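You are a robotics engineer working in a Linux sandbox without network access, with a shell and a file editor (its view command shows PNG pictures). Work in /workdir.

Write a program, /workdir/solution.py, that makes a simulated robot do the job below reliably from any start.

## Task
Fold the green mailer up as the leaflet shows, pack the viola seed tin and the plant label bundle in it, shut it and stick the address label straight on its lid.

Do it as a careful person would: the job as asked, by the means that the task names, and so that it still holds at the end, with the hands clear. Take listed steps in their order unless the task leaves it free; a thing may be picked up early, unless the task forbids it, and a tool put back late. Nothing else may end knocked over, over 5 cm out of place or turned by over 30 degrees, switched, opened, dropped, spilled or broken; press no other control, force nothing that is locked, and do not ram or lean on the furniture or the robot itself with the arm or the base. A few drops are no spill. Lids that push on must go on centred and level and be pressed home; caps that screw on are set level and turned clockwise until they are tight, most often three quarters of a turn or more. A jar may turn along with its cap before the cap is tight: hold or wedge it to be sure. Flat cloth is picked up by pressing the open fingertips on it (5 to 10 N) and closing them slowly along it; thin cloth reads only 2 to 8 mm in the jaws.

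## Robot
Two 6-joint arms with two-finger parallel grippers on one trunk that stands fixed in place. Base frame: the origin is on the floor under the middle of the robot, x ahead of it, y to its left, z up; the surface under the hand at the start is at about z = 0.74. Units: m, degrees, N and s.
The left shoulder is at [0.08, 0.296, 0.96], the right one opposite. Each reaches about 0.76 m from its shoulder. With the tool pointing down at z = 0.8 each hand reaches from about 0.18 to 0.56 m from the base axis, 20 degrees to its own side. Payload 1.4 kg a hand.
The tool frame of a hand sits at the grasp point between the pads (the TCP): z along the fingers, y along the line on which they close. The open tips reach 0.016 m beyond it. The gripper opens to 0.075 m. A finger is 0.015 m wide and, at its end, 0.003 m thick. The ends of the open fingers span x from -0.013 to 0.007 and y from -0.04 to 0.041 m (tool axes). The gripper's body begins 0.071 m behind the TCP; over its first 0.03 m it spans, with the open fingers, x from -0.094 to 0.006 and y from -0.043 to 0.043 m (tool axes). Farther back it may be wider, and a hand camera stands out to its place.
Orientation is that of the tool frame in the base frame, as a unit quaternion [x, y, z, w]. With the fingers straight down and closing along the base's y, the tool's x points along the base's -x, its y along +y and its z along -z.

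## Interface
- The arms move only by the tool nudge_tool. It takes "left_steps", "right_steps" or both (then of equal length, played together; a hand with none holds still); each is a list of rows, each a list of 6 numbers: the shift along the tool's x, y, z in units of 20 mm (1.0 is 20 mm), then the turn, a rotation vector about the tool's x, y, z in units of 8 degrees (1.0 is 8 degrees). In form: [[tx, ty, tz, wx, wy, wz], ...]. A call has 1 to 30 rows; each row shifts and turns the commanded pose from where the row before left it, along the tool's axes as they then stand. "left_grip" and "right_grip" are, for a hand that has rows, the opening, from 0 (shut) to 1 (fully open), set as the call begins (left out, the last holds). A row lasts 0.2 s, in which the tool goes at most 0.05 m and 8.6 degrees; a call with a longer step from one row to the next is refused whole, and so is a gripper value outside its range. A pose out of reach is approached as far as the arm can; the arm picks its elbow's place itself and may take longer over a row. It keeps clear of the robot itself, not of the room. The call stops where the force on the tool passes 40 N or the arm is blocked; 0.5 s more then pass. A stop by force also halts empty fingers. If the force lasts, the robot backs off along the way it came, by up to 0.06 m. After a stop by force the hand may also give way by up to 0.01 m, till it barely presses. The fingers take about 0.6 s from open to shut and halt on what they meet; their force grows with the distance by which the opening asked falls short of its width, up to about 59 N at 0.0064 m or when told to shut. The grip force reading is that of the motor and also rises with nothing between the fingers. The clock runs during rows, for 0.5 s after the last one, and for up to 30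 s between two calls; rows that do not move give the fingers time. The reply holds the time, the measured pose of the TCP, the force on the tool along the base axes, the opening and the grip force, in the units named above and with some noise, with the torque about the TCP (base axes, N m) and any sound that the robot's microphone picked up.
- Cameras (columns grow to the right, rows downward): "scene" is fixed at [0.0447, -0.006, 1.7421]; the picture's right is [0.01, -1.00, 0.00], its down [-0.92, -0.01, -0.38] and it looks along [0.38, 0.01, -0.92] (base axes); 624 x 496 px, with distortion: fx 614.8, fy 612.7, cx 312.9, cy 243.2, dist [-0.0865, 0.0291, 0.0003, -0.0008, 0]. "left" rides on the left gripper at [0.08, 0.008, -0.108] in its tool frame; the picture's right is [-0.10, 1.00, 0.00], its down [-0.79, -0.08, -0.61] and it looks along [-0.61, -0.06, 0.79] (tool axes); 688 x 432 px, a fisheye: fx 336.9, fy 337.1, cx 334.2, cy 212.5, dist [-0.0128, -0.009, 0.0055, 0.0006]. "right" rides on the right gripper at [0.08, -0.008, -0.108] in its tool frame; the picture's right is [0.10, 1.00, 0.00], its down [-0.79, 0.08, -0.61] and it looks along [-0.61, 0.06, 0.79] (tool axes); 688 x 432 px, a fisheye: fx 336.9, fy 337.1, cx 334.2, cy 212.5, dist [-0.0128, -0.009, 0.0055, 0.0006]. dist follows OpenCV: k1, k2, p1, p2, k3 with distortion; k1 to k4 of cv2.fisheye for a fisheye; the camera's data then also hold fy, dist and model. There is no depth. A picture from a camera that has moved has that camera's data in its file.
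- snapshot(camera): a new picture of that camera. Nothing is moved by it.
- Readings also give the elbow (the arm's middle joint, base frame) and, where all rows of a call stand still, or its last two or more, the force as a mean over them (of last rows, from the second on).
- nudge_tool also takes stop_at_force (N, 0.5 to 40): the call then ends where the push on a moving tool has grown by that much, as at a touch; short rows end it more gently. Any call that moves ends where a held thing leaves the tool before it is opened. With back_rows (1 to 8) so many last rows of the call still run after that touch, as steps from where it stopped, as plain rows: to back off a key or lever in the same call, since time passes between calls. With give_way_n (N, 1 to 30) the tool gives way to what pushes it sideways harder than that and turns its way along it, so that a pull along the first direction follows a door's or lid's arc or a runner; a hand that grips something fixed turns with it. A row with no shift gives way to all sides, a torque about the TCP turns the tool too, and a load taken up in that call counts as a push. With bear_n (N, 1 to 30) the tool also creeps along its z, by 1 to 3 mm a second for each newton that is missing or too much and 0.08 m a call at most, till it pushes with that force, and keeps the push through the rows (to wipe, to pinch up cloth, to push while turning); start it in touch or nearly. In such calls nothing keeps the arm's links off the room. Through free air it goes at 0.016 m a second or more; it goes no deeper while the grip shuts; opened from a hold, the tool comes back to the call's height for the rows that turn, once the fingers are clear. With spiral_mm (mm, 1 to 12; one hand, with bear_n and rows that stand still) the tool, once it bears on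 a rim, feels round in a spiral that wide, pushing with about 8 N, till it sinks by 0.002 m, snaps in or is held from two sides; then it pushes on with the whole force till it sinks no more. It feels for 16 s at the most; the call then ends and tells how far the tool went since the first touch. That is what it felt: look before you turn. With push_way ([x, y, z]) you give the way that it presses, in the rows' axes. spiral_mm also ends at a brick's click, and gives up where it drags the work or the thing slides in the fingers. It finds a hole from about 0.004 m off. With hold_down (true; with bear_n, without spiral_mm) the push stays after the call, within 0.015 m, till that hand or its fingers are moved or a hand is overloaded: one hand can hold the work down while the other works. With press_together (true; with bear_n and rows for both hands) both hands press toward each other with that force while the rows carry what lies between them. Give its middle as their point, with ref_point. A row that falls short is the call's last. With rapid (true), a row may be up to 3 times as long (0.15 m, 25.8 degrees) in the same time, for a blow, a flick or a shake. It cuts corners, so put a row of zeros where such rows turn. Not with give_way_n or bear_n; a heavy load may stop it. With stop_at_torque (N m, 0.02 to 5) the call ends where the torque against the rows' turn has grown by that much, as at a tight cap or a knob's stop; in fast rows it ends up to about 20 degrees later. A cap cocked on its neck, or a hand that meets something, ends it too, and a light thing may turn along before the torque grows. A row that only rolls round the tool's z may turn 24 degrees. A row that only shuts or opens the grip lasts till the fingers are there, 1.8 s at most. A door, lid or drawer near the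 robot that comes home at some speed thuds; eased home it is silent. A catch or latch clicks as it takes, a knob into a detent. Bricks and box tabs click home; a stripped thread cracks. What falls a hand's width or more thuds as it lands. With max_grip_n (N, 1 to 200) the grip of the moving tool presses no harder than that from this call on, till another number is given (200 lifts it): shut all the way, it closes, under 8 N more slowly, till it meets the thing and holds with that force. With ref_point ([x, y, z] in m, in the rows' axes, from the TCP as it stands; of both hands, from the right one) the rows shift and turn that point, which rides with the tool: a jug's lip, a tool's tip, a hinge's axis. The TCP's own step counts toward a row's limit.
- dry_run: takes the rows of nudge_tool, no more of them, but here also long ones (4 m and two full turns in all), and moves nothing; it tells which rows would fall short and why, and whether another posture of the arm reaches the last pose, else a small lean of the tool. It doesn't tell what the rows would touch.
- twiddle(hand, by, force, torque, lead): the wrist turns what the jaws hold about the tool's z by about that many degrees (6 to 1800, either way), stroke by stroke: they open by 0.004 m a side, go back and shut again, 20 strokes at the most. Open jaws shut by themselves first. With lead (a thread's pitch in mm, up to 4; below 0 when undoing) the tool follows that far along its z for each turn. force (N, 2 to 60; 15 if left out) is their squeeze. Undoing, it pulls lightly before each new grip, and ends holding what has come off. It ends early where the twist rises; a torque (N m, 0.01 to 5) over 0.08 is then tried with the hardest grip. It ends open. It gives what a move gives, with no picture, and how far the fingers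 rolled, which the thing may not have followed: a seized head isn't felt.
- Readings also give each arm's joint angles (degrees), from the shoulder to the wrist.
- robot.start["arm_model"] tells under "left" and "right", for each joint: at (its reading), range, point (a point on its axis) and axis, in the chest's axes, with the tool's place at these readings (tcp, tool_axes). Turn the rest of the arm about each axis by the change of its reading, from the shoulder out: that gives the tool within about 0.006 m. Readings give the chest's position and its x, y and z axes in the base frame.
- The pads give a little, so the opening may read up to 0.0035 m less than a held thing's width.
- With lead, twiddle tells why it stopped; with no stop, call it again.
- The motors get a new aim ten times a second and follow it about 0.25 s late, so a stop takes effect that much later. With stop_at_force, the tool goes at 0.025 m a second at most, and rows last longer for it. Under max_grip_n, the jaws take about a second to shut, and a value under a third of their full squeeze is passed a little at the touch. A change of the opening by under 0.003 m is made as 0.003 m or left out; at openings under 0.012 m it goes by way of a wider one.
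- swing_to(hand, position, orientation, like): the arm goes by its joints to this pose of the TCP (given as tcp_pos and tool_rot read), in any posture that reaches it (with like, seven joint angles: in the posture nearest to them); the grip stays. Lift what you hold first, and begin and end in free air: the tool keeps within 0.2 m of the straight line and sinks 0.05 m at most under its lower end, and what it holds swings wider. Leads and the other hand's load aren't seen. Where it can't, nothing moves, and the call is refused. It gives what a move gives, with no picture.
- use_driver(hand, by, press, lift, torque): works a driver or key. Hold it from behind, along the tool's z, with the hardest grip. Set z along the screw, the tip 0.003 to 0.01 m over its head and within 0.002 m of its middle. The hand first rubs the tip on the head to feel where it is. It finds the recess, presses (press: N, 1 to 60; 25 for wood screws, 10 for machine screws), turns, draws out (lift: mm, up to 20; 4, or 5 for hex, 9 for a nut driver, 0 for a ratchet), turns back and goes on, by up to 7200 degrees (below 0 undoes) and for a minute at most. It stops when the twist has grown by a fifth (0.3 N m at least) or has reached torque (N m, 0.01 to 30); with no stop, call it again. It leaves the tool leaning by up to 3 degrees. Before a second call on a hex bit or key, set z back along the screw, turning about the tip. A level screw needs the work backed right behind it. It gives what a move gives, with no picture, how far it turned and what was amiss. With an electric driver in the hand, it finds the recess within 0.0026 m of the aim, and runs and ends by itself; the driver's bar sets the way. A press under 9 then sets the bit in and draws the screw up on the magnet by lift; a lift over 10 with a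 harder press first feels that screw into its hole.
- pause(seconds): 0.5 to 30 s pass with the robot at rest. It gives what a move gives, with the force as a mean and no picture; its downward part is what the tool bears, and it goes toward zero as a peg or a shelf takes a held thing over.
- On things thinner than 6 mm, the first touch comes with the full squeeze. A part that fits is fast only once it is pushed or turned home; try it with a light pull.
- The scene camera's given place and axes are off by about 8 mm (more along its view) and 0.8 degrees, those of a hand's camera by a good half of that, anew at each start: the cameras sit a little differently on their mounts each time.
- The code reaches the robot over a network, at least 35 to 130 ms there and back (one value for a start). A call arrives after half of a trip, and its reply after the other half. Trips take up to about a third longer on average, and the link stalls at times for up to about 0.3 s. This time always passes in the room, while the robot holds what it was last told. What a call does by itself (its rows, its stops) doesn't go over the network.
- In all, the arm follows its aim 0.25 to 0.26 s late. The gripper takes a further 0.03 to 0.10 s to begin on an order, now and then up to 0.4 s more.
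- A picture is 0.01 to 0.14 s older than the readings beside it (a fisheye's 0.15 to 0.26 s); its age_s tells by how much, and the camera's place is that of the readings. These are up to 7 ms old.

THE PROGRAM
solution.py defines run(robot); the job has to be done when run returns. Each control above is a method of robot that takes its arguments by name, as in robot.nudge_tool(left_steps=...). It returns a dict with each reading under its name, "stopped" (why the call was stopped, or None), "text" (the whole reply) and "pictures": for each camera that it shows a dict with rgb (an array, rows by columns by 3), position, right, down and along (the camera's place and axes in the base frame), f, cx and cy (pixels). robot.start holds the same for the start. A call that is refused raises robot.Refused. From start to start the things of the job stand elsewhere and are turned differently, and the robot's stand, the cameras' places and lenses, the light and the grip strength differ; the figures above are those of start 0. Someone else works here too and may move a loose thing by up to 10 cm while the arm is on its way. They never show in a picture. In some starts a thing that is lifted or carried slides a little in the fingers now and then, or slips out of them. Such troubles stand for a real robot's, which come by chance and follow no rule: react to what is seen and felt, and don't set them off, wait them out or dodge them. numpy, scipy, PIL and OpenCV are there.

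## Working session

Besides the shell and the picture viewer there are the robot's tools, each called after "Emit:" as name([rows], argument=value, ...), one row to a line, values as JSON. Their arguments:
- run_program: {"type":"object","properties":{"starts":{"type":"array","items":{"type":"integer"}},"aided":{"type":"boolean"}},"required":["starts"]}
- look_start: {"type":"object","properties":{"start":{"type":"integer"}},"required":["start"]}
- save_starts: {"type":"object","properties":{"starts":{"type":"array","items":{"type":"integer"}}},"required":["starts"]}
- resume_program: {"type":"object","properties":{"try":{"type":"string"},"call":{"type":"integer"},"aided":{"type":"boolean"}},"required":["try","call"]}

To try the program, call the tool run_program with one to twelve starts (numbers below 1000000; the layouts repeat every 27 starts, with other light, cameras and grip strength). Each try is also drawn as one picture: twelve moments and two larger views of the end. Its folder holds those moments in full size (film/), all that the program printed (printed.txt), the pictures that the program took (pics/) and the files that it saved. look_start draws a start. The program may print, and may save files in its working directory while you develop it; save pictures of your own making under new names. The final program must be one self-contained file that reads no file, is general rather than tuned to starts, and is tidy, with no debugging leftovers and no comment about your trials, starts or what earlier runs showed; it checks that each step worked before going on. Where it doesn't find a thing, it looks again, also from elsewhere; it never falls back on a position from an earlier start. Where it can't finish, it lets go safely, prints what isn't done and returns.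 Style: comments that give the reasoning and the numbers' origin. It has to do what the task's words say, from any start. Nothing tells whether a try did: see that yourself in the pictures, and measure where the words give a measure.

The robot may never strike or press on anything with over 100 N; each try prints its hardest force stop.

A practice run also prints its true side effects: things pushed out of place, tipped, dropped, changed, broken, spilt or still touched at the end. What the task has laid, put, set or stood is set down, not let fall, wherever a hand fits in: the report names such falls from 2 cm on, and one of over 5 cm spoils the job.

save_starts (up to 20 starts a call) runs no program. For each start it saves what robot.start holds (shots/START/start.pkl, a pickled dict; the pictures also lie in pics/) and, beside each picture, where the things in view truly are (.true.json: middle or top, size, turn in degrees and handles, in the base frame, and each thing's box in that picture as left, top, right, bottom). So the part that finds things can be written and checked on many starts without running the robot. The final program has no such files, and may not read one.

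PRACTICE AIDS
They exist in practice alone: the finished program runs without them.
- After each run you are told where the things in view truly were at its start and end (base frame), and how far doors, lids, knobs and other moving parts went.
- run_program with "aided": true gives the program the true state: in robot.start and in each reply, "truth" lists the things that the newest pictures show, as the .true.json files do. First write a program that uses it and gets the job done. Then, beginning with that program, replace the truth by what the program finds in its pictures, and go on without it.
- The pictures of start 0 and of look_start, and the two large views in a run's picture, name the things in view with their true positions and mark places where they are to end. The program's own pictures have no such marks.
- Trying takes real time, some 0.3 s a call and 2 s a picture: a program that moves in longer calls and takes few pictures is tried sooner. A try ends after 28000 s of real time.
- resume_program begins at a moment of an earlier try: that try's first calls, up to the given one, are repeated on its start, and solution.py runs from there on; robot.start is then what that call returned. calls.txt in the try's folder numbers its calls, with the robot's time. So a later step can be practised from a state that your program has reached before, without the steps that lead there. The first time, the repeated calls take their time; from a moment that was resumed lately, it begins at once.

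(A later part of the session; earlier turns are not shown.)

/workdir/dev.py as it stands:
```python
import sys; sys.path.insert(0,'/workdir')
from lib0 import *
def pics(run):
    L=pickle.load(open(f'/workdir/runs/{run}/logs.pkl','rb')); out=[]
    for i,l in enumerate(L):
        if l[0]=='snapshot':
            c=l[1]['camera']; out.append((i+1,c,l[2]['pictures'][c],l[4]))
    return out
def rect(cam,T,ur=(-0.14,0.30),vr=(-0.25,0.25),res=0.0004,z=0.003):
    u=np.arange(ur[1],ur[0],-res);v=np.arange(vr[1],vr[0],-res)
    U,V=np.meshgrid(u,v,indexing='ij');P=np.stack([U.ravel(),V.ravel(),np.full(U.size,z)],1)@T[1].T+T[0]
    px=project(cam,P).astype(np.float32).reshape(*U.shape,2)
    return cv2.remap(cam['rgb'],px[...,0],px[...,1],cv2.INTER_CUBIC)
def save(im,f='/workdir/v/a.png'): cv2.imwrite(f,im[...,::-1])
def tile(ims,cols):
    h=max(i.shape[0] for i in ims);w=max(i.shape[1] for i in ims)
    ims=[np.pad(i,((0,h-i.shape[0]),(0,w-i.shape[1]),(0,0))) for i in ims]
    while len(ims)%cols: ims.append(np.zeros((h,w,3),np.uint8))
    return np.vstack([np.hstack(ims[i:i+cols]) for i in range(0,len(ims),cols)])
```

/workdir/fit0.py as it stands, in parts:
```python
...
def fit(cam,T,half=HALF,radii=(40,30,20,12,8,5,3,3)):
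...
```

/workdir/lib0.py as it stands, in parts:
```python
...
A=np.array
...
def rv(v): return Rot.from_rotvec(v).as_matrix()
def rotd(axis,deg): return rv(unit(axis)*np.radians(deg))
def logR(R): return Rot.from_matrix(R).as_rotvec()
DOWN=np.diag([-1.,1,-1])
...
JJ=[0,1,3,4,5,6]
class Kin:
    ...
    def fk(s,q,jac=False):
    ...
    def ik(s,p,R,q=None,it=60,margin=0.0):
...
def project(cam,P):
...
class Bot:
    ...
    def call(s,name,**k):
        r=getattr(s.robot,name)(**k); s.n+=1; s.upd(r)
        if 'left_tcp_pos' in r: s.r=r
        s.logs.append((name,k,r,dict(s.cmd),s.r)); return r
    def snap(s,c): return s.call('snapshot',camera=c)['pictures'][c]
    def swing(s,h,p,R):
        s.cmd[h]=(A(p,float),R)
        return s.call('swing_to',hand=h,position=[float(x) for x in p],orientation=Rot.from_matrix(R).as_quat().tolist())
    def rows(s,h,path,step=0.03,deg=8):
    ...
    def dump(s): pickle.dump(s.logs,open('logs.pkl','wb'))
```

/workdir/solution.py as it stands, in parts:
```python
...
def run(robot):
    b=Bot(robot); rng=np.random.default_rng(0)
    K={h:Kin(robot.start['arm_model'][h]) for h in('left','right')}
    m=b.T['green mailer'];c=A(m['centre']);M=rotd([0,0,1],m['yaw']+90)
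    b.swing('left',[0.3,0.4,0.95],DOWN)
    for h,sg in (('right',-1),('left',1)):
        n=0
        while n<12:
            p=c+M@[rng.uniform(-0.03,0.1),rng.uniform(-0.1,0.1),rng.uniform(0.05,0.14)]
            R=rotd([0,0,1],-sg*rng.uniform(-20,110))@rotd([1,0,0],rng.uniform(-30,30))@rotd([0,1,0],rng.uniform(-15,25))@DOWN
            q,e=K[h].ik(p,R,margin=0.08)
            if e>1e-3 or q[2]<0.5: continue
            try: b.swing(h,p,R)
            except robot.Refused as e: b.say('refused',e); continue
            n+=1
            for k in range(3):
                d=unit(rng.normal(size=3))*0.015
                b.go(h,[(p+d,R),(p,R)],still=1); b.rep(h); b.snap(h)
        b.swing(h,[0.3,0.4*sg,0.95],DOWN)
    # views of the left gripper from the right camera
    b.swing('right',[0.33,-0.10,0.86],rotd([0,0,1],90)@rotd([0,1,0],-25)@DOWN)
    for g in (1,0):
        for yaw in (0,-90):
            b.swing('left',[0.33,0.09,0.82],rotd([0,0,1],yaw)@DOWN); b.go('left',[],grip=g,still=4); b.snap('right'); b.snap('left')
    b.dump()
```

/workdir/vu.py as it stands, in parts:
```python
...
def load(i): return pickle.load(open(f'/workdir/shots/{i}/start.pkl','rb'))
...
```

View /workdir/v/a.png

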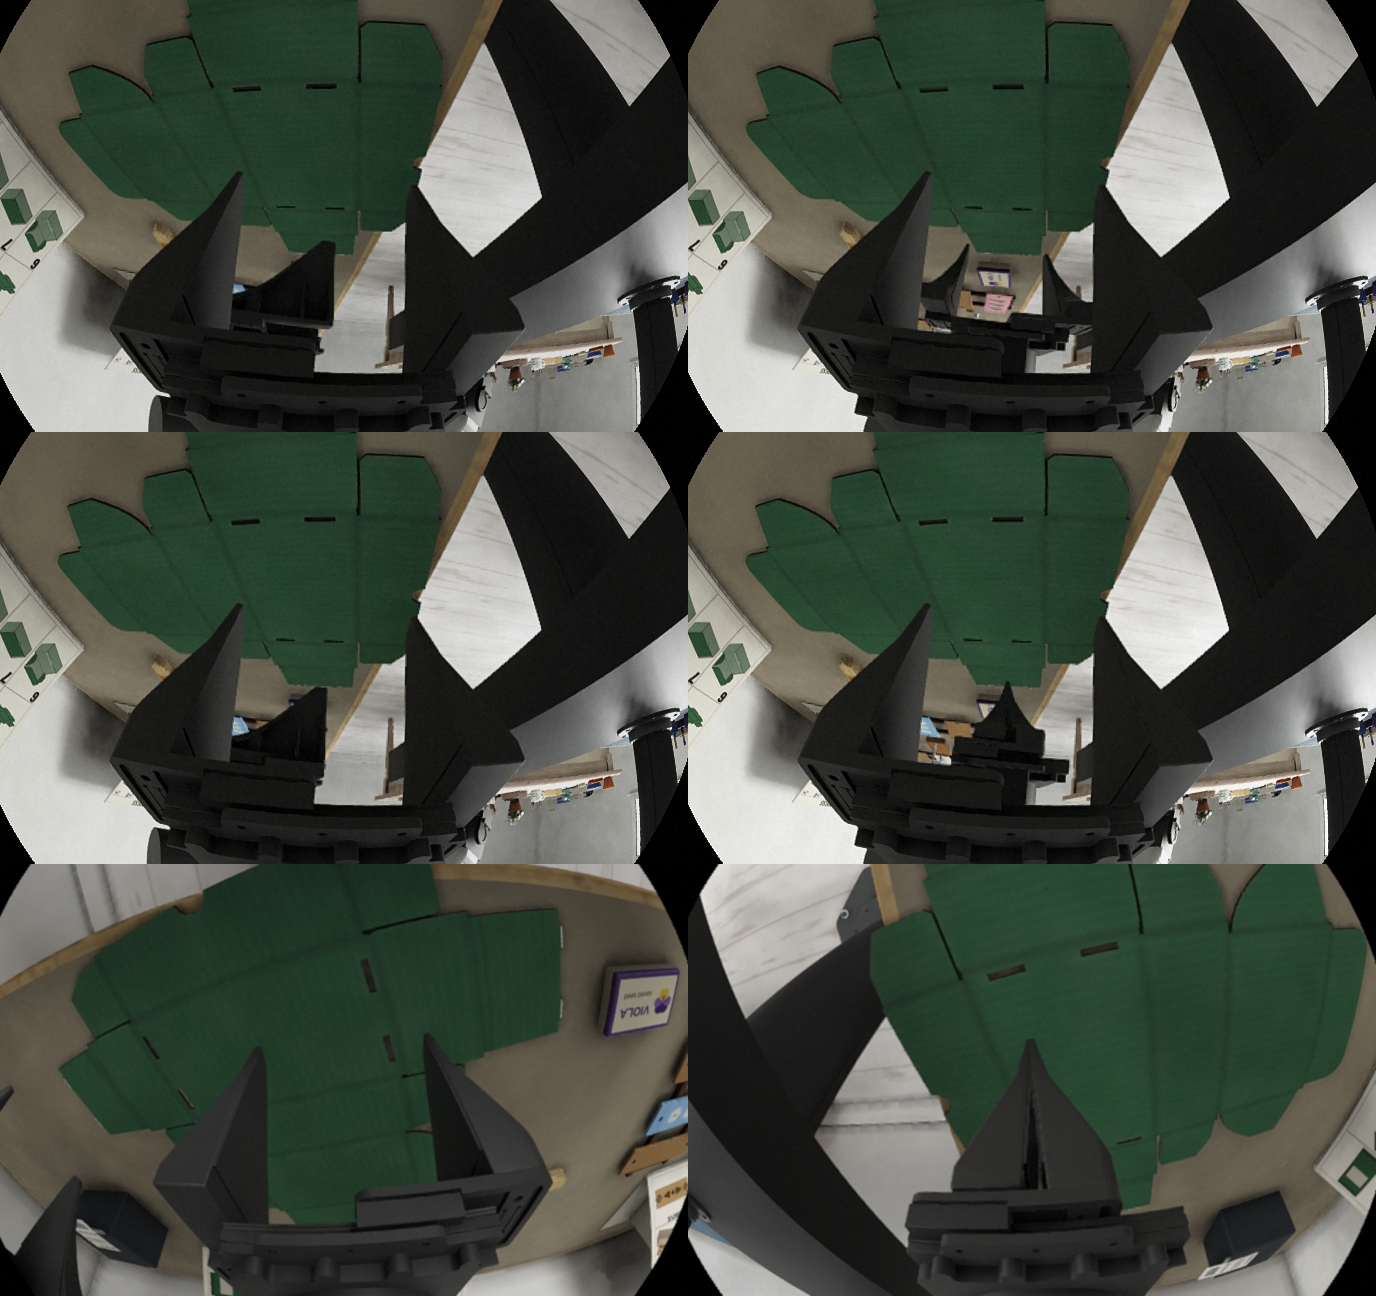

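```bash
cd /workdir; python3 - <<'E'
import re
s=open('fit0.py').read()
s=re.sub(r"HALF=A\(.*\n","HALF=A([(272.4,0),(272.4,58),(267,72),(254,77.2),(218,77.2),(218,83),(210.5,83),(192.5,133.7),(160,133.7),(141.5,120.5),(125,103.5),(117.5,90),(111.5,90),(110,114),(95.5,138),(56,138),(54.7,138),(54.7,154),(50.3,154),(50.3,161),(47.5,219),(-47.5,219),(-50.3,161),(-50.3,154),(-54.7,154),(-54.7,138),(-56,138),(-95.5,138),(-110,114),(-111.5,90),(-113.5,90),(-113.5,12)])/1000\n",s,1)
open('fit0.py','w').write(s)
E
cat > cal1.py <<'E'
from fit0 import *
Pc=pics('005_start18');L=pickle.load(open('runs/005_start18/logs.pkl','rb'))
T=(A([0.361,0.026,0.740]),rotd([0,0,1],10.25));out=[]
for n,h,cam,r in Pc[:-8]:
    c,x,k,e=fit(cam,T)
    p=A(r[h+'_tcp_pos']);dp=x[:3]+(rv(x[3:])-np.eye(3))@(p-cam['position'])
    out.append((h,A(r[h+'_joint angles'])[JJ],p,Rot.from_quat(r[h+'_tool_rot']).as_matrix(),cam['position'],dp,x[3:],k,e,L[n-1][3][h]))
    print(h[0],k,round(e,2),'rot',np.round(np.degrees(x[3:]),1),'tcp',np.round(dp*1000,1),np.round(r[h+'_joint angles'])[JJ],np.round((p-L[n-1][3][h][0])*1000,1))
pickle.dump(out,open('v/cal18.pkl','wb'))
E
python3 cal1.py | awk 'NR<=21 || (NR>36 && NR<=51)'
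```

```text
r 106 0.08 rot [-1.2 -1.4  2.6] tcp [-0.5  1.2 -2.2] [26. 66. 57. 63. 62. 40.] [ -5.1  -2.5 -11.1]
r 102 0.08 rot [-1.1 -1.9  2.5] tcp [0.5 2.  0.6] [26. 63. 58. 62. 62. 40.] [0.7 1.2 3.1]
r 104 0.09 rot [-1.3 -1.6  2.6] tcp [-0.5  2.2 -1.5] [26. 63. 57. 62. 62. 39.] [3.6 1.2 5.8]
r 201 0.1 rot [-2.4 -1.   2.5] tcp [ 1.7 -3.4 -3.1] [ 55.  56.  56.  61. 102.  35.] [ 1.1 -2.  -8.6]
r 193 0.11 rot [-2.4 -1.   2.5] tcp [ 1.6 -3.4 -3.3] [ 56.  56.  55.  61. 102.  35.] [ 1.8 -0.5 -8. ]
r 207 0.1 rot [-2.3 -1.1  2.6] tcp [-0.1 -1.8 -2.6] [ 56.  53.  57.  60. 102.  36.] [-1.1  1.8  5.5]
r 125 0.09 rot [-1.8 -0.9  2.7] tcp [ 1.9 -4.1  0.3] [ 43.  64.  44.  69.  88. -31.] [3.3 1.  8. ]
r 137 0.07 rot [-1.9 -0.8  2.6] tcp [ 1.8 -5.2  0.2] [ 42.  65.  42.  70.  88. -31.] [ 4.4 -0.7  6.8]
r 106 0.08 rot [-1.9 -0.7  2.6] tcp [ 1.2 -5.  -0.7] [ 42.  68.  42.  71.  88. -31.] [-1.2 -5.8 -9.3]
r 128 0.1 rot [-2.6 -0.1  2.5] tcp [-2.1  0.1 -0.8] [ 43.  58.  64.  51. 109.   7.] [-5.5 -0.8 -9.8]
r 122 0.11 rot [-2.6 -0.1  2.5] tcp [-2.3  0.  -0.7] [ 43.  58.  63.  52. 109.   7.] [-5.5 -0.9 -9.6]
r 124 0.11 rot [-2.6 -0.3  2.4] tcp [-2.3  0.4  0. ] [ 43.  56.  64.  51. 109.   7.] [-1.5  2.7  3.5]
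r 119 0.06 rot [-2.8 -0.5  2.7] tcp [ 1.5 -3.1 -0. ] [ 62.  63.  46.  69. 116. -37.] [ -4.4  -2.  -11. ]
r 124 0.08 rot [-2.8 -0.7  2.3] tcp [ 3.3 -4.8 -0.4] [ 61.  62.  47.  68. 116. -38.] [ 0.7 -3.3 -8.1]
r 118 0.06 rot [-2.9 -0.6  2.4] tcp [ 2.5 -4.2 -0.4] [ 61.  63.  46.  69. 116. -38.] [-2.5 -3.6 -9.4]
r 181 0.06 rot [-1.7 -1.3  2.4] tcp [-0.  -0.6 -2.7] [33. 52. 58. 67. 74. 48.] [ 0.6 -4.2 -7.3]
r 165 0.07 rot [-1.7 -1.4  2.5] tcp [-0.6  0.2 -2.7] [34. 52. 57. 68. 74. 48.] [-0.2 -1.8 -4.7]
r 163 0.08 rot [-1.8 -1.3  2.7] tcp [-2.   1.9 -2.7] [34. 52. 57. 67. 74. 48.] [-2.6  0.3 -5. ]
r 154 0.1 rot [-2.3 -0.8  2.6] tcp [-1.5 -1.6 -1. ] [ 50.  47.  63.  64. 104.  -4.] [-3.2 -0.8 -6.4]
r 147 0.1 rot [-2.4 -0.8  2.5] tcp [-0.9 -2.6 -1.2] [ 50.  47.  63.  64. 104.  -4.] [-1.5  0.3 -4.1]
r 153 0.11 rot [-2.3 -0.8  2.7] tcp [-1.6 -1.4 -0.9] [ 51.  47.  63.  64. 104.  -4.] [-3.6  0.4 -3.5]
l 197 0.09 rot [-1.   0.1 -1.5] tcp [-7.8  1.   3.7] [46. 35. 93. 43. 96. 10.] [-0.3  2.  -0.2]
l 194 0.09 rot [-1.   0.1 -1.5] tcp [-7.7  0.7  3.6] [47. 36. 91. 44. 97. 10.] [ 0.1  0.2 -0.3]
l 200 0.08 rot [-1.   0.  -1.7] tcp [-8.8 -0.   3.8] [47. 35. 92. 44. 97. 11.] [-1.7  0.3  4. ]
l 197 0.07 rot [-1.8 -1.3 -1.2] tcp [-4.4  1.7  7.2] [24. 39. 78. 64. 71. -1.] [-1.   1.5 -2.4]
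l 199 0.09 rot [-1.8 -1.3 -1.2] tcp [-4.1  1.7  7.5] [24. 39. 78. 65. 71. -2.] [ 0.3  3.5 -1. ]
l 197 0.07 rot [-1.8 -1.3 -1.2] tcp [-4.2  1.8  7.5] [24. 39. 78. 65. 71. -2.] [ 0.3  3.6 -0.9]
l 162 0.07 rot [-1.8 -0.6 -1.1] tcp [-2.8  3.5  5.2] [ 29.  40.  93.  48.  76. -40.] [-1.1 -0.9 -5.3]
l 152 0.08 rot [-1.9 -0.7 -1.1] tcp [-2.5  3.7  5.3] [ 29.  40.  94.  48.  76. -41.] [-1.9  2.8 -6.5]
l 156 0.07 rot [-1.8 -0.6 -1.3] tcp [-3.4  3.2  5.8] [ 29.  40.  93.  48.  76. -41.] [-2.1 -0.4 -4.7]
l 165 0.14 rot [-1.8 -1.2 -1.3] tcp [-4.   0.3  8.4] [23. 45. 74. 58. 74. 32.] [1.7 3.7 2.8]
l 148 0.11 rot [-1.8 -1.2 -1.6] tcp [-5.1 -2.   8.2] [24. 46. 74. 58. 74. 33.] [ 1.2 -1.6  1. ]
l 155 0.1 rot [-1.8 -1.1 -1.3] tcp [-3.9  0.1  8.3] [23. 46. 74. 58. 74. 33.] [ 0.2  4.3 -1.6]
l 171 0.07 rot [-1.4 -0.  -1.7] tcp [-7.3  2.   4.2] [ 45.  52.  54.  69.  87. -10.] [-4.2 -1.6  3.6]
l 159 0.06 rot [-1.4  0.1 -1.7] tcp [-6.9  2.3  3.8] [ 45.  54.  54.  69.  87. -10.] [-5.2  0.  -8.4]
l 156 0.05 rot [-1.2  0.2 -1.5] tcp [-6.1  2.8  2.3] [ 45.  53.  54.  69.  87. -11.] [-3.5  1.2 -7.4]<stdin>:3: DeprecationWarning: 'count' is passed as positional argument
```

```bash
cd /workdir; cat > cal2.py <<'E'
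from dev import *
from scipy.optimize import least_squares
out=pickle.load(open('v/cal18.pkl','rb'));s=pickle.load(open('shots/18/start.pkl','rb'))
np.set_printoptions(suppress=True,linewidth=160,precision=2)
for h in('right','left'):
    K=Kin(s['arm_model'][h]);D=[o for o in out if o[0]==h]
    Q=[];S=[];TG=[];e0=[]
    for o in D:
        q,_=K.ik(o[2],o[3],np.radians(o[1]));qc,_=K.ik(*o[9],q);Q.append(q);S.append(np.degrees(qc-q))
        p,R,J,P=K.fk(q,True);e0.append(np.degrees(q)-o[1])
        # gravity moment proxy: masses at elbow, wrist, tool
        pts=[(P[2],1.0,2),(P[3],1.0,3),(p-0.1*R[:,2]-0.044*R[:,0],1.0,6)]
        TG.append([sum(m*np.cross(x-P[i],[0,0,-9.8])@J[3:,i] for x,m,k in pts if i<k) for i in range(6)])
    Q=A(Q);S=A(S);TG=A(TG);print(h,'ik-read',np.abs(e0).max(0),'cmd-q rng',S.min(0),S.max(0))
    def res(x,use):
        r=[]
        for o,q,sg,tg in zip(D,Q,S,TG):
            qq=q+x[:6]*use[0]+use[3]*x[18:24]*np.clip(sg/np.abs(S).max(0)*1.5,-1,1)+use[4]*x[24:30]*(tg-TG.mean(0))
            p,R=K.fk(qq)
            Rb=rv(x[15:18]*use[2]);p=Rb@(p-K.pt[0])+K.pt[0]+x[12:15]*use[2];R=Rb@R
            p=p+R@x[6:9]*use[1];R=R@rv(x[9:12]*use[1])
            r.append(np.r_[(p-o[2]-o[5])*1000,np.degrees(logR(R@(rv(o[6])@o[3]).T))*3])
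        return np.r_[np.ravel(r),x/A([.05]*6+[.004]*3+[.01]*3+[.005]*3+[.02]*3+[.02]*12)*0.5]
    for use in([1,0,0,0,0],[1,1,0,0,0],[1,1,1,0,0],[1,1,0,0,1],[1,1,0,1,0],[1,1,0,1,1],[1,1,1,1,1]):
        f=least_squares(res,np.zeros(30),args=(use,));r=f.fun[:-30].reshape(-1,6);x=f.x
        print(use,'rms',r.std(0),'\n   dq',np.degrees(x[:6]),'mnt',x[6:9]*1000,np.degrees(x[9:12]),'base',x[12:15]*1000,np.degrees(x[15:18]),'\n   bl',np.degrees(x[18:24]),'flex',np.degrees(x[24:30])) if use[3] and use[4] else print(use,'rms',r.std(0))
E
python3 cal2.py
```

```text
right ik-read [0.08 0.18 0.3  0.21 0.11 0.12] cmd-q rng [-0.54 -1.74 -1.18 -1.08 -0.54 -0.64] [0.45 1.34 1.03 1.08 0.63 0.48]
[1, 0, 0, 0, 0] rms [1.65 2.74 1.75 0.45 0.82 0.39]
[1, 1, 0, 0, 0] rms [1.37 1.24 1.14 0.41 0.6  0.38]
[1, 1, 1, 0, 0] rms [1.01 1.08 0.8  0.36 0.48 0.39]
[1, 1, 0, 0, 1] rms [1.32 1.13 1.11 0.46 0.55 0.38]
[1, 1, 0, 1, 0] rms [1.01 0.76 1.01 0.38 0.57 0.26]
[1, 1, 0, 1, 1] rms [0.86 0.56 0.95 0.43 0.5  0.25] 
   dq [ 0.27  0.91 -1.58  1.32  1.82 -2.4 ] mnt [2.53 3.86 0.98] [-0.05 -0.05 -0.16] base [-0.  0. -0.] [-0.  0.  0.] 
   bl [-0.24 -0.14 -0.05 -0.06 -0.09 -0.09] flex [ 0.   -0.09  0.5   1.08 -0.08 -0.01]
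[1, 1, 1, 1, 1] rms [0.4  0.39 0.5  0.25 0.24 0.3 ] 
   dq [ 0.11  0.26  0.01  1.36  1.21 -2.46] mnt [ 2.57  3.43 -0.52] [-0.11 -0.09 -0.15] base [ 3.52  4.46 -7.22] [ 0.15 -1.15  0.02] 
   bl [-0.24 -0.1  -0.02 -0.06 -0.06 -0.07] flex [-0.    0.06  0.    0.57  0.92  0.01]
left ik-read [0.08 0.27 0.37 0.31 0.11 0.12] cmd-q rng [-0.41 -1.04 -1.07 -0.72 -0.69 -0.61] [0.49 1.21 0.86 0.69 0.68 0.65]
[1, 0, 0, 0, 0] rms [2.72 2.97 2.16 0.65 0.72 0.54]
[1, 1, 0, 0, 0] rms [1.04 1.42 0.92 0.93 0.54 0.53]
[1, 1, 1, 0, 0] rms [0.64 1.02 0.55 0.57 0.34 0.52]
[1, 1, 0, 0, 1] rms [0.75 1.14 0.78 0.62 0.58 0.53]
[1, 1, 0, 1, 0] rms [0.94 1.17 0.87 0.91 0.53 0.44]
[1, 1, 0, 1, 1] rms [0.46 0.85 0.73 0.59 0.57 0.44] 
   dq [-0.22 -0.79  1.63 -1.82 -1.16 -1.54] mnt [ 5.12 -3.28 -7.22] [ 0.1  -0.09  0.11] base [0. 0. 0.] [-0.  0. -0.] 
   bl [-0.18 -0.09 -0.07 -0.02 -0.11 -0.1 ] flex [ 0.    0.12  0.29  0.9  -0.15 -0.  ]
[1, 1, 1, 1, 1] rms [0.34 0.51 0.41 0.38 0.3  0.39] 
   dq [-0.51  1.46 -0.15 -0.73 -1.51 -1.88] mnt [ 4.66 -2.99 -7.77] [ 0.25 -0.14  0.12] base [-4.27 -0.97 -2.93] [-0.37 -1.57  0.08] 
   bl [-0.16 -0.07 -0.06 -0.04 -0.11 -0.05] flex [ 0.    0.04  0.14  0.81  0.88 -0.  ]
```

```bash
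cd /workdir; cat > cal3.py <<'E'
from dev import *
from scipy.optimize import least_squares
out=pickle.load(open('v/cal18.pkl','rb'));s=pickle.load(open('shots/18/start.pkl','rb'))
np.set_printoptions(suppress=True,linewidth=160,precision=2)
C={}
for h in('right','left'):
    K=Kin(s['arm_model'][h]);D=[o for o in out if o[0]==h]
    Q=[K.ik(o[2],o[3],np.radians(o[1]))[0] for o in D]
    def res(x):
        r=[]
        for o,q in zip(D,Q):
            p,R=K.fk(q+x[:6])
            Rb=rv(x[15:18]);p=Rb@(p-K.pt[0])+K.pt[0]+x[12:15];R=Rb@R
            p=p+R@x[6:9];R=R@rv(x[9:12])
            r.append(np.r_[(p-o[2]-o[5])*1000,np.degrees(logR(R@(rv(o[6])@o[3]).T))*3])
        return np.r_[np.ravel(r),x/A([.05]*6+[.004]*3+[.01]*3+[.005]*3+[.02]*3)*0.8]
    x=least_squares(res,np.zeros(18)).x;C[h]=x;print(h,np.degrees(x[:6]),x[6:9]*1000,np.degrees(x[9:12]),x[12:15]*1000,np.degrees(x[15:]))
pickle.dump(C,open('v/C18.pkl','wb'))
# where would the fingertips' camera-side corners be seen?
P=pics('005_start18');ims=[]
for n,h,cam,r in (P[0],P[40],P[-1]):
    p=A(r[h+'_tcp_pos']);R=Rot.from_quat(r[h+'_tool_rot']).as_matrix();x=C[h];g=r[h+'_finger_gap']/2
    pts=A([[xx,sg*(g+t),0.016] for xx in(0.005,-0.010) for sg in(1,-1) for t in(0,0.003)])
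    pts=(pts-x[6:9])@rv(x[9:12])
    im=cv2.resize((cam['rgb'][150:230,220:460].astype(float)*2).clip(0,255).astype(np.uint8),None,fx=4,fy=4,interpolation=cv2.INTER_CUBIC)
    for k,u in enumerate(project(cam,p+pts@R.T)): cv2.circle(im,(int((u[0]-220+.5)*4),int((u[1]-150+.5)*4)),2,(255,0,0) if k<4 else (255,255,0),-1)
    ims.append(im)
save(tile(ims,1))
E
python3 cal3.py
```

```text
right [ 0.16  0.3  -0.21  1.27  1.27 -2.39] [ 2.31  3.45 -1.53] [-0.14 -0.22 -0.15] [ 3.33  3.32 -5.84] [-0.12 -0.85  0.03]
left [-0.64  1.11 -0.62 -0.47 -1.77 -2.02] [  5.18  -2.83 -10.82] [ 0.19 -0.16  0.13] [-5.68 -1.46 -5.78] [ 0.15 -1.13  0.1 ]
```

View /workdir/v/a.png

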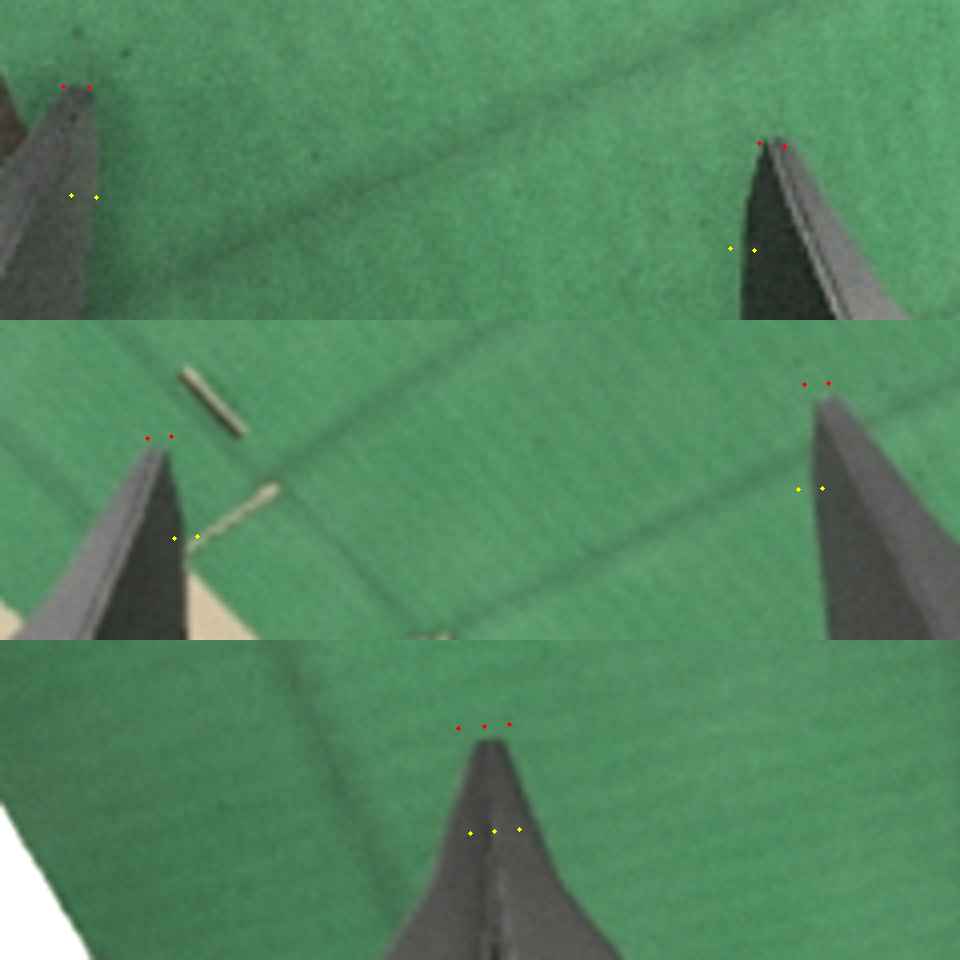

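```bash
cd /workdir; python3 - <<'E'
from dev import *
np.set_printoptions(suppress=True,linewidth=160,precision=2)
L=pickle.load(open('runs/005_start18/logs.pkl','rb'));s=pickle.load(open('shots/18/start.pkl','rb'))
for h in('right','left'):
    K=Kin(s['arm_model'][h]);X=[];Y=[]
    for name,k,r,cmd,rr in L:
        if name=='nudge_tool' and h+'_steps' in k:
            p=A(r[h+'_tcp_pos']);R=Rot.from_quat(r[h+'_tool_rot']).as_matrix()
            q,_=K.ik(p,R,np.radians(A(r[h+'_joint angles'])[JJ]));qc,_=K.ik(*cmd[h],q)
            J=K.fk(q,True)[2];X.append(qc-q);Y.append(J.T@np.r_[r[h+'_force'],r[h+'_wrist_torque']])
    X=A(X);Y=A(Y)
    for i in range(6):
        k=np.polyfit(X[:,i],Y[:,i],1);print(h,i,k,np.corrcoef(X[:,i],Y[:,i])[0,1].round(2),np.percentile(np.degrees(X[:,i]),[5,25,50,75,95]))
E
```

```text
right 0 [6.94 0.04] 0.1 [-0.32 -0.22  0.04  0.26  0.37]
right 1 [8.82 0.11] 0.35 [-1.33 -1.05 -0.18  0.78  1.2 ]
right 2 [-41.5   -0.07] -0.68 [-1.04 -0.67 -0.26  0.28  0.86]
right 3 [33.83 -0.04] 0.62 [-0.81 -0.39  0.2   0.57  0.81]
right 4 [-2.   -0.02] -0.13 [-0.5  -0.3   0.02  0.33  0.54]
right 5 [-0.02  0.  ] -0.0 [-0.31 -0.14  0.03  0.18  0.35]
left 0 [-15.48  -0.02] -0.27 [-0.35 -0.14 -0.    0.23  0.35]
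left 1 [3.73 0.01] 0.17 [-0.96 -0.69 -0.17  0.48  0.98]
left 2 [-27.78  -0.12] -0.5 [-0.92 -0.41 -0.11  0.31  0.64]
left 3 [ 3.74 -0.08] 0.06 [-0.49 -0.32 -0.12  0.16  0.61]
left 4 [-3.2   0.02] -0.27 [-0.57 -0.43 -0.05  0.48  0.61]
left 5 [-1.68 -0.01] -0.23 [-0.55 -0.23 -0.07  0.31  0.59]
```

```bash
cd /workdir; cat > lib1.py <<'E'
from lib0 import *
import copy
np.set_printoptions(suppress=True,linewidth=200,precision=2)
TIP=A([-0.003,0,0.016])
FRIC=np.radians([0.4,1.1,0.9,0.7,0.5,0.4])
SHORT={'left':'L','right':'R'}
def calibrated(K,x):
    T=copy.deepcopy(K);Rb=rv(x[15:18]);o=K.pt[0]
    T.q0=K.q0-x[:6];T.pt=(K.pt-o)@Rb.T+o+x[12:15];T.ax=K.ax@Rb.T;T.p0=Rb@(K.p0-o)+o+x[12:15];T.R0=Rb@K.R0
    return T
class Arm:
    def __init__(s,name,model,x):
        s.name=name;s.K=Kin(model);s.T=calibrated(s.K,x);s.x=x;s.dir=np.zeros(6)
    def read(s,r):
        s.rp=A(r[s.name+'_tcp_pos']);s.rR=Rot.from_quat(r[s.name+'_tool_rot']).as_matrix()
        s.q=s.K.ik(s.rp,s.rR,np.radians(A(r[s.name+'_joint angles'])[JJ]))[0]
        s.p,s.R=s.T.fk(s.q);s.F=A(r[s.name+'_force']);s.gap=r[s.name+'_finger_gap']
class Bot1:
    """poses are (tip point in mm, rotation) in the mailer frame M"""
    def __init__(s,robot,start=18,ck=None):
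        s.robot=robot;s.logs=[];s.n=0;s.T={};s.f=open('log.txt','w');s.r=robot.start
        if ck:
            d=pickle.load(open(ck,'rb'));s.arm=d['arm'];s.M=d['M'];s.n=d['n']
        else:
            C=pickle.load(open(f'/workdir/v/C{start}.pkl','rb'))
            s.arm={h:Arm(h,robot.start['arm_model'][h],C[h]) for h in C}
            for a in s.arm.values(): a.read(s.r);a.cmd=(a.rp,a.rR);a.qt=a.q.copy();a.aim=(a.p,a.R)
            s.M=(A([0.361,0.026,0.740]),rotd([0,0,1],10.25))
        s.upd(s.r)
    def ck(s,name):
        pickle.dump(dict(arm=s.arm,M=s.M,n=s.n),open(name+'.ck','wb'));s.say('checkpoint',name,'call',s.n)
    def say(s,*a): print(*a,file=s.f,flush=True)
    def upd(s,r):
        if 'truth' in r:
            s.fresh={t['name'] for t in r['truth']}
            for t in r['truth']: s.T[t['name']]=t
    def call(s,name,**k):
        r=getattr(s.robot,name)(**k);s.n+=1;s.upd(r)
        if 'left_tcp_pos' in r:
            s.r=r
            for a in s.arm.values(): a.read(r)
            for l in r['text'].split('\n'):
                if any(w in l for w in('sound','hear','reach','short','stop')): s.say('  !',s.n,l[:200])
        s.logs.append((name,k,r,{h:a.cmd for h,a in s.arm.items()},s.r));return r
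    def snap(s,c): return s.call('snapshot',camera=c)['pictures'][c]
    def W(s,p,R,tip=TIP):
        R=s.M[1]@R;return s.M[0]+s.M[1]@(A(p,float)/1000)-R@tip,R
    def L(s,p,R,tip=TIP): return s.M[1].T@(p+R@tip-s.M[0])*1000,s.M[1].T@R
    def now(s,h,tip=TIP): return s.L(s.arm[h].p,s.arm[h].R,tip)
    def aim(s,h,tip=TIP): return s.L(*s.arm[h].aim,tip)
    def swing(s,h,p,R,tip=TIP):
        a=s.arm[h];a.aim=s.W(p,R,tip);q,e=a.T.ik(*a.aim,a.q)
        if e>1e-3: s.say('unreachable',h,p,e)
        a.cmd=a.K.fk(q);a.qt=q;a.dir[:]=0
        return s.call('swing_to',hand=h,position=a.cmd[0].tolist(),orientation=Rot.from_matrix(a.cmd[1]).as_quat().tolist())
    def plan(s,h,path,step,tip,ff):
        a=s.arm[h];out=[];p0,R0=s.aim(h,tip)
        for w in path:
            p1,R1=A(w[0],float),(w[1] if len(w)>1 and w[1] is not None else R0)
            v=logR(R0.T@R1);n=w[2] if len(w)>2 else max(1,int(np.ceil(max(np.linalg.norm(p1-p0)/step,np.degrees(np.linalg.norm(v))/6)-1e-9)))
            for i in range(1,n+1):
                a.aim=s.W(p0+(p1-p0)*i/n,R0@rv(v*i/n),tip);q,e=a.T.ik(*a.aim,a.qt,margin=0.02)
                if e>2e-3: s.say('  unreachable',h,p1,round(e,4),np.degrees(q))
                a.dir=np.clip(a.dir+(q-a.qt)/np.radians(0.15),-1,1);a.qt=q
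                out.append(a.K.fk(np.clip(q+ff*FRIC*a.dir,a.K.lim[:,0]+0.01,a.K.lim[:,1]-0.01)))
            p0,R0=p1,R1
        return out
    def go(s,step=20,still=0,tip=TIP,ff=1.0,**k):
        P={h:s.plan(h,k.pop(h),step,tip,ff) for h in('left','right') if h in k}
        n=max(len(p) for p in P.values());rows={h:[] for h in P}
        for i in range(n):
            tg={h:(P[h][min(i,len(P[h])-1)] if P[h] else s.arm[h].cmd) for h in P}
            m=max(int(max(np.linalg.norm(tg[h][0]-s.arm[h].cmd[0])/0.049,np.degrees(np.linalg.norm(logR(s.arm[h].cmd[1].T@tg[h][1])))/8.5))+1 for h in P)
            for h in P:
                p,R=s.arm[h].cmd;w=logR(R.T@tg[h][1])/m;d=(tg[h][0]-p)/m
                for j in range(m): rows[h].append(np.r_[R.T@d/0.02,np.degrees(w)/8].tolist());R=R@rv(w)
                s.arm[h].cmd=tg[h]
        for h in P: rows[h]+=[[0]*6]*still
        n=len(rows[h])
        for i in range(0,n,30):
            r=s.call('nudge_tool',**k,**{h+'_steps':rows[h][i:i+30] for h in P})
            if r['stopped']: s.say('STOPPED',r['stopped']);break
        return r
    def rep(s,h,tag='',tip=TIP):
        p,R=s.now(h,tip);c,C=s.aim(h,tip);a=s.arm[h]
        s.say(s.n,tag,SHORT[h],'p',np.round(p,1),'err',np.round(p-c,1),'rot',np.round(np.degrees(logR(R@C.T)),1),'F',np.round(s.M[1].T@a.F,1),'gap',a.gap)
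    def ang(s,tag=''):
        ab=lambda n:''.join(w[0] for w in n.split()[2:])
        m=s.T['green mailer']
        s.say('   ',tag,' '.join(f"{ab(n)}={t['now']:.0f}" for n,t in sorted(s.T.items()) if 'now' in t and n in s.fresh and t['now']!=0),'| M',np.round(s.L(A(m['centre']),np.eye(3),np.zeros(3))[0]),m['yaw'],m['tilt'],'' if 'green mailer' in s.fresh else 'stale')
    def dump(s): pickle.dump(s.logs,open('logs.pkl','wb'))
def ori(yaw=0,lean=(0,0)):
    """tool down, turned by yaw; fingers then leant to point toward +u by lean[0], toward +v by lean[1] (degrees)"""
    w=np.radians([lean[1],-lean[0],0]);return rv(w)@rotd([0,0,1],yaw)@DOWN
E
cat > exp/e4.py <<'E'
import sys; sys.path.insert(0,'/workdir')
from lib1 import *
def run(robot):
    b=Bot1(robot)
    b.swing('right',[0,-230,80],ori(0,(0,15)));b.swing('left',[0,40,80],ori(0,(0,-15)))
    b.go(left=[([0,40,20],)],left_grip=0,still=1);b.rep('left')
    for z in (10,5,0,-5,-10,-15,-20,-25,-30):
        b.go(left=[([0,40,z],)],still=2);b.rep('left',z)
    b.go(left=[([0,40,-20],)],still=2);b.rep('left')
    f=A([-0.003,-0.0375,0.016])
    b.go(right=[([0,-235,15],)],still=1,tip=f);b.rep('right',tip=f)
    for z in (5,0,-3):
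        b.go(right=[([0,-235,z],)],still=1,tip=f);b.rep('right',z,tip=f)
    b.ck('a')
    for v in (-228,-222,-216,-210,-204):
        b.go(right=[([0,v,-3],)],still=1,tip=f);b.rep('right',v,tip=f)
    b.snap('right');b.ang()
    for a in (3,6,10,15,20,30,40,50,60,75,90,105):
        r=126-14;t=np.radians(a)
        b.go(right=[([0,-93-r*np.cos(t),r*np.sin(t)],)],still=1,tip=f);b.rep('right',a,tip=f);b.ang('nosnap')
        if a in(10,30,60,90): b.snap('right');b.ang()
    b.rep('left')
    b.dump()
E
cp exp/e4.py solution.py
```

```text
(no output)
```

Emit:
run_program(starts=[18], aided=true)

```text
start 18: the program ran to its end; ended at 38 s after 39 calls; force stops 0; side effects: sp box is still touched; picture: runs/006_start18/film.png
truly, at the start (base frame, m): green mailer middle [0.361, 0.026, 0.741], turned -80.0 degrees; viola seed tin middle [0.336, 0.333, 0.748], turned -84.0 degrees; green mailer inside top [0.365, 0.027, 0.743], turned -80.0 degrees; plant label bundle middle [0.573, 0.271, 0.748], turned 88.0 degrees; address label middle [0.583, -0.3, 0.815], turned -84.0 degrees; green mailer left inner wall middle [0.327, 0.214, 0.741], turned to 0.0 degrees (shut 90.0, open 0.0); green mailer left wall top middle [0.333, 0.182, 0.741], turned to 0.0 degrees (shut 90.0, open 0.0); green mailer left outer wall middle [0.339, 0.148, 0.741], turned to -0.0 degrees (shut 90.0, open 0.0); green mailer left front ear middle [0.259, 0.123, 0.741], turned to -0.0 degrees (shut 90.0, open 0.0); green mailer left back ear middle [0.422, 0.152, 0.741], turned to 0.0 degrees (shut 90.0, open 0.0); green mailer right front ear middle [0.3, -0.1, 0.741], turned to -0.0 degrees (shut 90.0, open 0.0); green mailer front wall middle [0.278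, 0.011, 0.741], turned to 0.0 degrees (shut 90.0, open 0.0); green mailer right outer wall middle [0.383, -0.096, 0.741], turned to -0.0 degrees (shut 90.0, open 0.0); green mailer right wall top middle [0.389, -0.129, 0.741], turned to 0.0 degrees (shut 90.0, open 0.0); green mailer right inner wall middle [0.395, -0.162, 0.741], turned to 0.0 degrees (shut 90.0, open 0.0); green mailer left lid wing middle [0.506, 0.158, 0.741], turned to 0.0 degrees (shut 90.0, open 0.0)
truly, at the end (base frame, m): green mailer middle [0.361, 0.026, 0.741], turned -80.0 degrees; viola seed tin middle [0.336, 0.333, 0.748], turned -84.0 degrees; green mailer inside top [0.365, 0.026, 0.743], turned -80.0 degrees; plant label bundle middle [0.573, 0.271, 0.748], turned 88.0 degrees; address label middle [0.583, -0.3, 0.815], turned -84.0 degrees; green mailer left outer wall middle [0.339, 0.147, 0.742], turned to 0.0 degrees (shut 90.0, open 0.0); green mailer front wall middle [0.279, 0.01, 0.742], turned to 0.0 degrees (shut 90.0, open 0.0); green mailer left front ear middle [0.259, 0.122, 0.742], turned to 0.0 degrees (shut 90.0, open 0.0); green mailer back wall middle [0.444, 0.041, 0.741], turned to 0.0 degrees (shut 90.0, open 0.0); green mailer left wall top middle [0.333, 0.181, 0.742], turned to -0.0 degrees (shut 90.0, open 0.0); green mailer left back ear middle [0.422, 0.152, 0.742], turned to 0.0 degrees (shut 90.0, open 0.0); green mailer left inner wall middle [0.327, 0.213, 0.742], turned to -0.0 degrees (shut 90.0, open 0.0); green mailer right outer wall middle [0.384, -0.096, 0.742], turned to 0.1 degrees (shut 90.0, open 0.0); green mailer right front ear middle [0.3, -0.101, 0.742], turned to 0.0 degrees (shut 90.0, open 0.0); green mailer right back ear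 middle [0.463, -0.071, 0.742], turned to 0.0 degrees (shut 90.0, open 0.0); green mailer right wall top middle [0.39, -0.13, 0.742], turned to -0.1 degrees (shut 90.0, open 0.0)
truly, parts that move: green mailer left inner wall turns from 90 (shut) to 0 (open) degrees: 0 at the start, 0 to 0 on the way, -0 at the end; green mailer left wall top turns from 90 (shut) to 0 (open) degrees: 0 at the start, 0 to 0 on the way, -0 at the end; green mailer left outer wall turns from 90 (shut) to 0 (open) degrees: -0 at the start, -0 to -0 on the way, 0 at the end; green mailer left front ear turns from 90 (shut) to 0 (open) degrees: -0 at the start, -0 to -0 on the way, 0 at the end; green mailer left back ear turns from 90 (shut) to 0 (open) degrees: 0 at the start, 0 to 0 on the way, 0 at the end; green mailer right front ear turns from 90 (shut) to 0 (open) degrees: -0 at the start, -0 to -0 on the way, 0 at the end; green mailer front wall turns from 90 (shut) to 0 (open) degrees: 0 at the start, 0 to 0 on the way, 0 at the end; green mailer right outer wall turns from 90 (shut) to 0 (open) degrees: -0 at the start, -0 to 7.7 on the way, 0.1 at the end
```

```bash
cd /workdir; cat > last.sh <<'E'
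ls -d /workdir/runs/* | sort | tail -${1:-1} | head -1
E
cat $(sh last.sh)/log.txt | cut -c1-170
```

```text
3  L p [-4.9 43.4 15.6] err [-4.9  3.4 -4.4] rot [0.6 0.4 0.1] F [-0.3  0.9  0.9] gap 0.0
4 10 L p [-5.  43.4  4.9] err [-5.   3.4 -5.1] rot [0.6 0.5 0. ] F [ 0.9 -0.1  1.2] gap 0.0
5 5 L p [-5.2 43.  -0.5] err [-5.2  3.  -5.5] rot [ 0.6  0.5 -0.1] F [ 1.1 -0.6  0.3] gap 0.0
6 0 L p [-4.8 42.7 -2.4] err [-4.8  2.7 -2.4] rot [ 0.6  0.5 -0.1] F [0.3 0.  2.4] gap 0.0
7 -5 L p [-4.8 42.8 -2.7] err [-4.8  2.8  2.3] rot [ 0.6  0.5 -0.1] F [0.6 0.9 5.2] gap 0.0
8 -10 L p [-4.9 42.8 -3. ] err [-4.9  2.8  7. ] rot [ 0.6  0.5 -0.1] F [-0.3  3.6  9.6] gap 0.0
9 -15 L p [-5.  42.8 -3.2] err [-5.   2.8 11.8] rot [ 0.6  0.5 -0.1] F [-1.   2.8 12.3] gap 0.0
10 -20 L p [-4.9 42.7 -3.5] err [-4.9  2.7 16.5] rot [0.4 0.8 0.1] F [-1.7  5.2 15. ] gap 0.0
11 -25 L p [-4.9 42.6 -3.8] err [-4.9  2.6 21.2] rot [0.1 1.1 0.3] F [-2.3  7.3 18.1] gap 0.0
12 -30 L p [-4.9 42.7 -4.2] err [-4.9  2.7 25.8] rot [-0.2  1.6  0.5] F [-3.4  8.4 22.9] gap 0.0
13  L p [-4.5 42.7 -2.9] err [-4.5  2.7 17.1] rot [-0.3  1.6  0.5] F [-0.7  3.   9.2] gap 0.0
14  R p [  -5.2 -234.2   11.8] err [-5.2  0.8 -3.2] rot [-0.2  1.   0. ] F [ 0.9 -0.4  0.2] gap 0.0751
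15 5 R p [  -5.5 -234.3    1.7] err [-5.5  0.7 -3.3] rot [-0.2  1.   0. ] F [ 0.5 -0.7  1.1] gap 0.0751
16 0 R p [  -4.7 -234.2   -1.4] err [-4.7  0.8 -1.4] rot [-0.3  0.9 -0. ] F [ 0.5 -0.5  3.8] gap 0.0751
17 -3 R p [  -4.7 -234.2   -1.5] err [-4.7  0.8  1.5] rot [-0.3  0.9 -0. ] F [ 0.2 -1.3  4.9] gap 0.0751
checkpoint a call 17
18 -228 R p [  -4.7 -233.6   -1.7] err [-4.7 -5.6  1.3] rot [-1.1  0.9 -0.5] F [ 1.  -1.8  6. ] gap 0.0751
19 -222 R p [  -4.7 -233.4   -1.6] err [ -4.7 -11.4   1.4] rot [-2.1  1.  -0.3] F [-1.2 -2.9  5. ] gap 0.0751
20 -216 R p [  -5.3 -226.3   -1.7] err [ -5.3 -10.3   1.3] rot [-2.5  1.1 -0.1] F [-0.7 -3.7  3.8] gap 0.0751
21 -210 R p [  -5.4 -218.6   -1.8] err [-5.4 -8.6  1.2] rot [-2.   1.  -0.2] F [-0.9 -2.6  3.8] gap 0.0751
22 -204 R p [  -5.1 -218.2   -1.6] err [ -5.1 -14.2   1.4] rot [-3.   1.2 -0.3] F [-3.  -4.   4.4] gap 0.0751
      | M [0. 0. 1.] -80.0 0 
24 3 R p [  -4.2 -218.5    5.5] err [ -4.2 -13.7  -0.4] rot [-3.   1.1 -0.3] F [ 1.3 -2.2 -2. ] gap 0.0751
    nosnap riw=0 row=2 rwt=1 | M [0. 0. 1.] -80.0 0 
25 6 R p [  -4.  -217.7   13.7] err [ -4.  -13.3   2. ] rot [-2.9  0.9 -0.3] F [ 0.6 -2.  -1.2] gap 0.0751
    nosnap riw=2 row=4 rwt=2 | M [0. 0. 1.] -80.0 0 
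26 10 R p [  -4.2 -216.4   20.4] err [ -4.2 -13.1   1. ] rot [-2.9  0.6 -0.2] F [ 0.  -2.5 -0.9] gap 0.0751
    nosnap riw=4 row=6 rwt=4 | M [0. 0. 1.] -80.0 0 
     riw=4 row=6 rwt=4 | M [0. 0. 1.] -80.0 0 
28 15 R p [  -4.2 -214.6   29.1] err [ -4.2 -13.4   0.2] rot [-2.8  0.5 -0.2] F [-1.3 -3.3 -1.1] gap 0.0751
    nosnap riw=6 row=8 rwt=6 | M [0. 0. 1.] -80.0 0 
29 20 R p [  -4.6 -202.9   39.7] err [-4.6 -4.6  1.4] rot [-1.2  0.4  0.1] F [-0.3 -0.5 -1.7] gap 0.0751
    nosnap riw=-0 row=0 rwt=-0 | M [0. 0. 1.] -80.0 0 
30 30 R p [   1.1 -192.4   58.6] err [ 1.1 -2.4  2.6] rot [-0.8 -0.8  0.2] F [-1.3 -0.1 -1.1] gap 0.0751
    nosnap riw=-0 row=0 rwt=-0 | M [0. 0. 1.] -80.0 0 
     riw=-0 row=0 rwt=-0 | M [0. 0. 1.] -80.0 0 
32 40 R p [   1.  -181.6   72.8] err [ 1.  -2.8  0.8] rot [-0.7 -0.5  0.1] F [-0.2 -0.8 -1.2] gap 0.0751
    nosnap riw=-0 row=0 rwt=-0 | M [0. 0. 1.] -80.0 0 
33 50 R p [   1.6 -167.2   86.8] err [ 1.6 -2.2  1. ] rot [-0.5 -0.6  0.1] F [-0.5  0.6 -0.3] gap 0.0751
    nosnap riw=-0 row=0 rwt=-0 | M [0. 0. 1.] -80.0 0 
34 60 R p [   1.1 -149.7   98.3] err [ 1.1 -0.7  1.3] rot [-0.5 -0.6  0.2] F [ 0.5 -0.6 -1.2] gap 0.0751
    nosnap riw=-0 row=0 rwt=-0 | M [0. 0. 1.] -80.0 0 
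     riw=-0 row=0 rwt=-0 | M [0. 0. 1.] -80.0 0 
36 75 R p [   1.3 -120.7  107.6] err [ 1.3  1.3 -0.6] rot [-0.3 -0.2  0.3] F [-1.8 -1.  -1.1] gap 0.0751
    nosnap row=0 rwt=-0 | M [0. 0. 1.] -80.0 0 
37 90 R p [  0.5 -91.3 110.6] err [ 0.5  1.7 -1.4] rot [-0.1 -0.2  0.3] F [-1.5 -0.3 -0.2] gap 0.0751
    nosnap row=0 rwt=-0 | M [0. 0. 1.] -80.0 0 
     row=0 rwt=-0 | M [0. 0. 1.] -80.0 0 
  ! 39 right hand out of reach, approached as far as the arm can: row 2 (row 2: the arm would meet the other arm; short by 0.007 m and 0.0 degrees)
39 105 R p [  1.1 -69.4 107.7] err [ 1.1 -5.3 -0.5] rot [-0.1 -0.  -0.1] F [-0.9 -0.9  0.3] gap 0.0751
    nosnap row=0 rwt=-0 | M [0. 0. 1.] -80.0 0 
39  L p [-4.3 42.  -2.8] err [-4.3  2.  17.2] rot [-0.4  1.5  0.4] F [-0.5  2.3  7.4] gap 0.0
```

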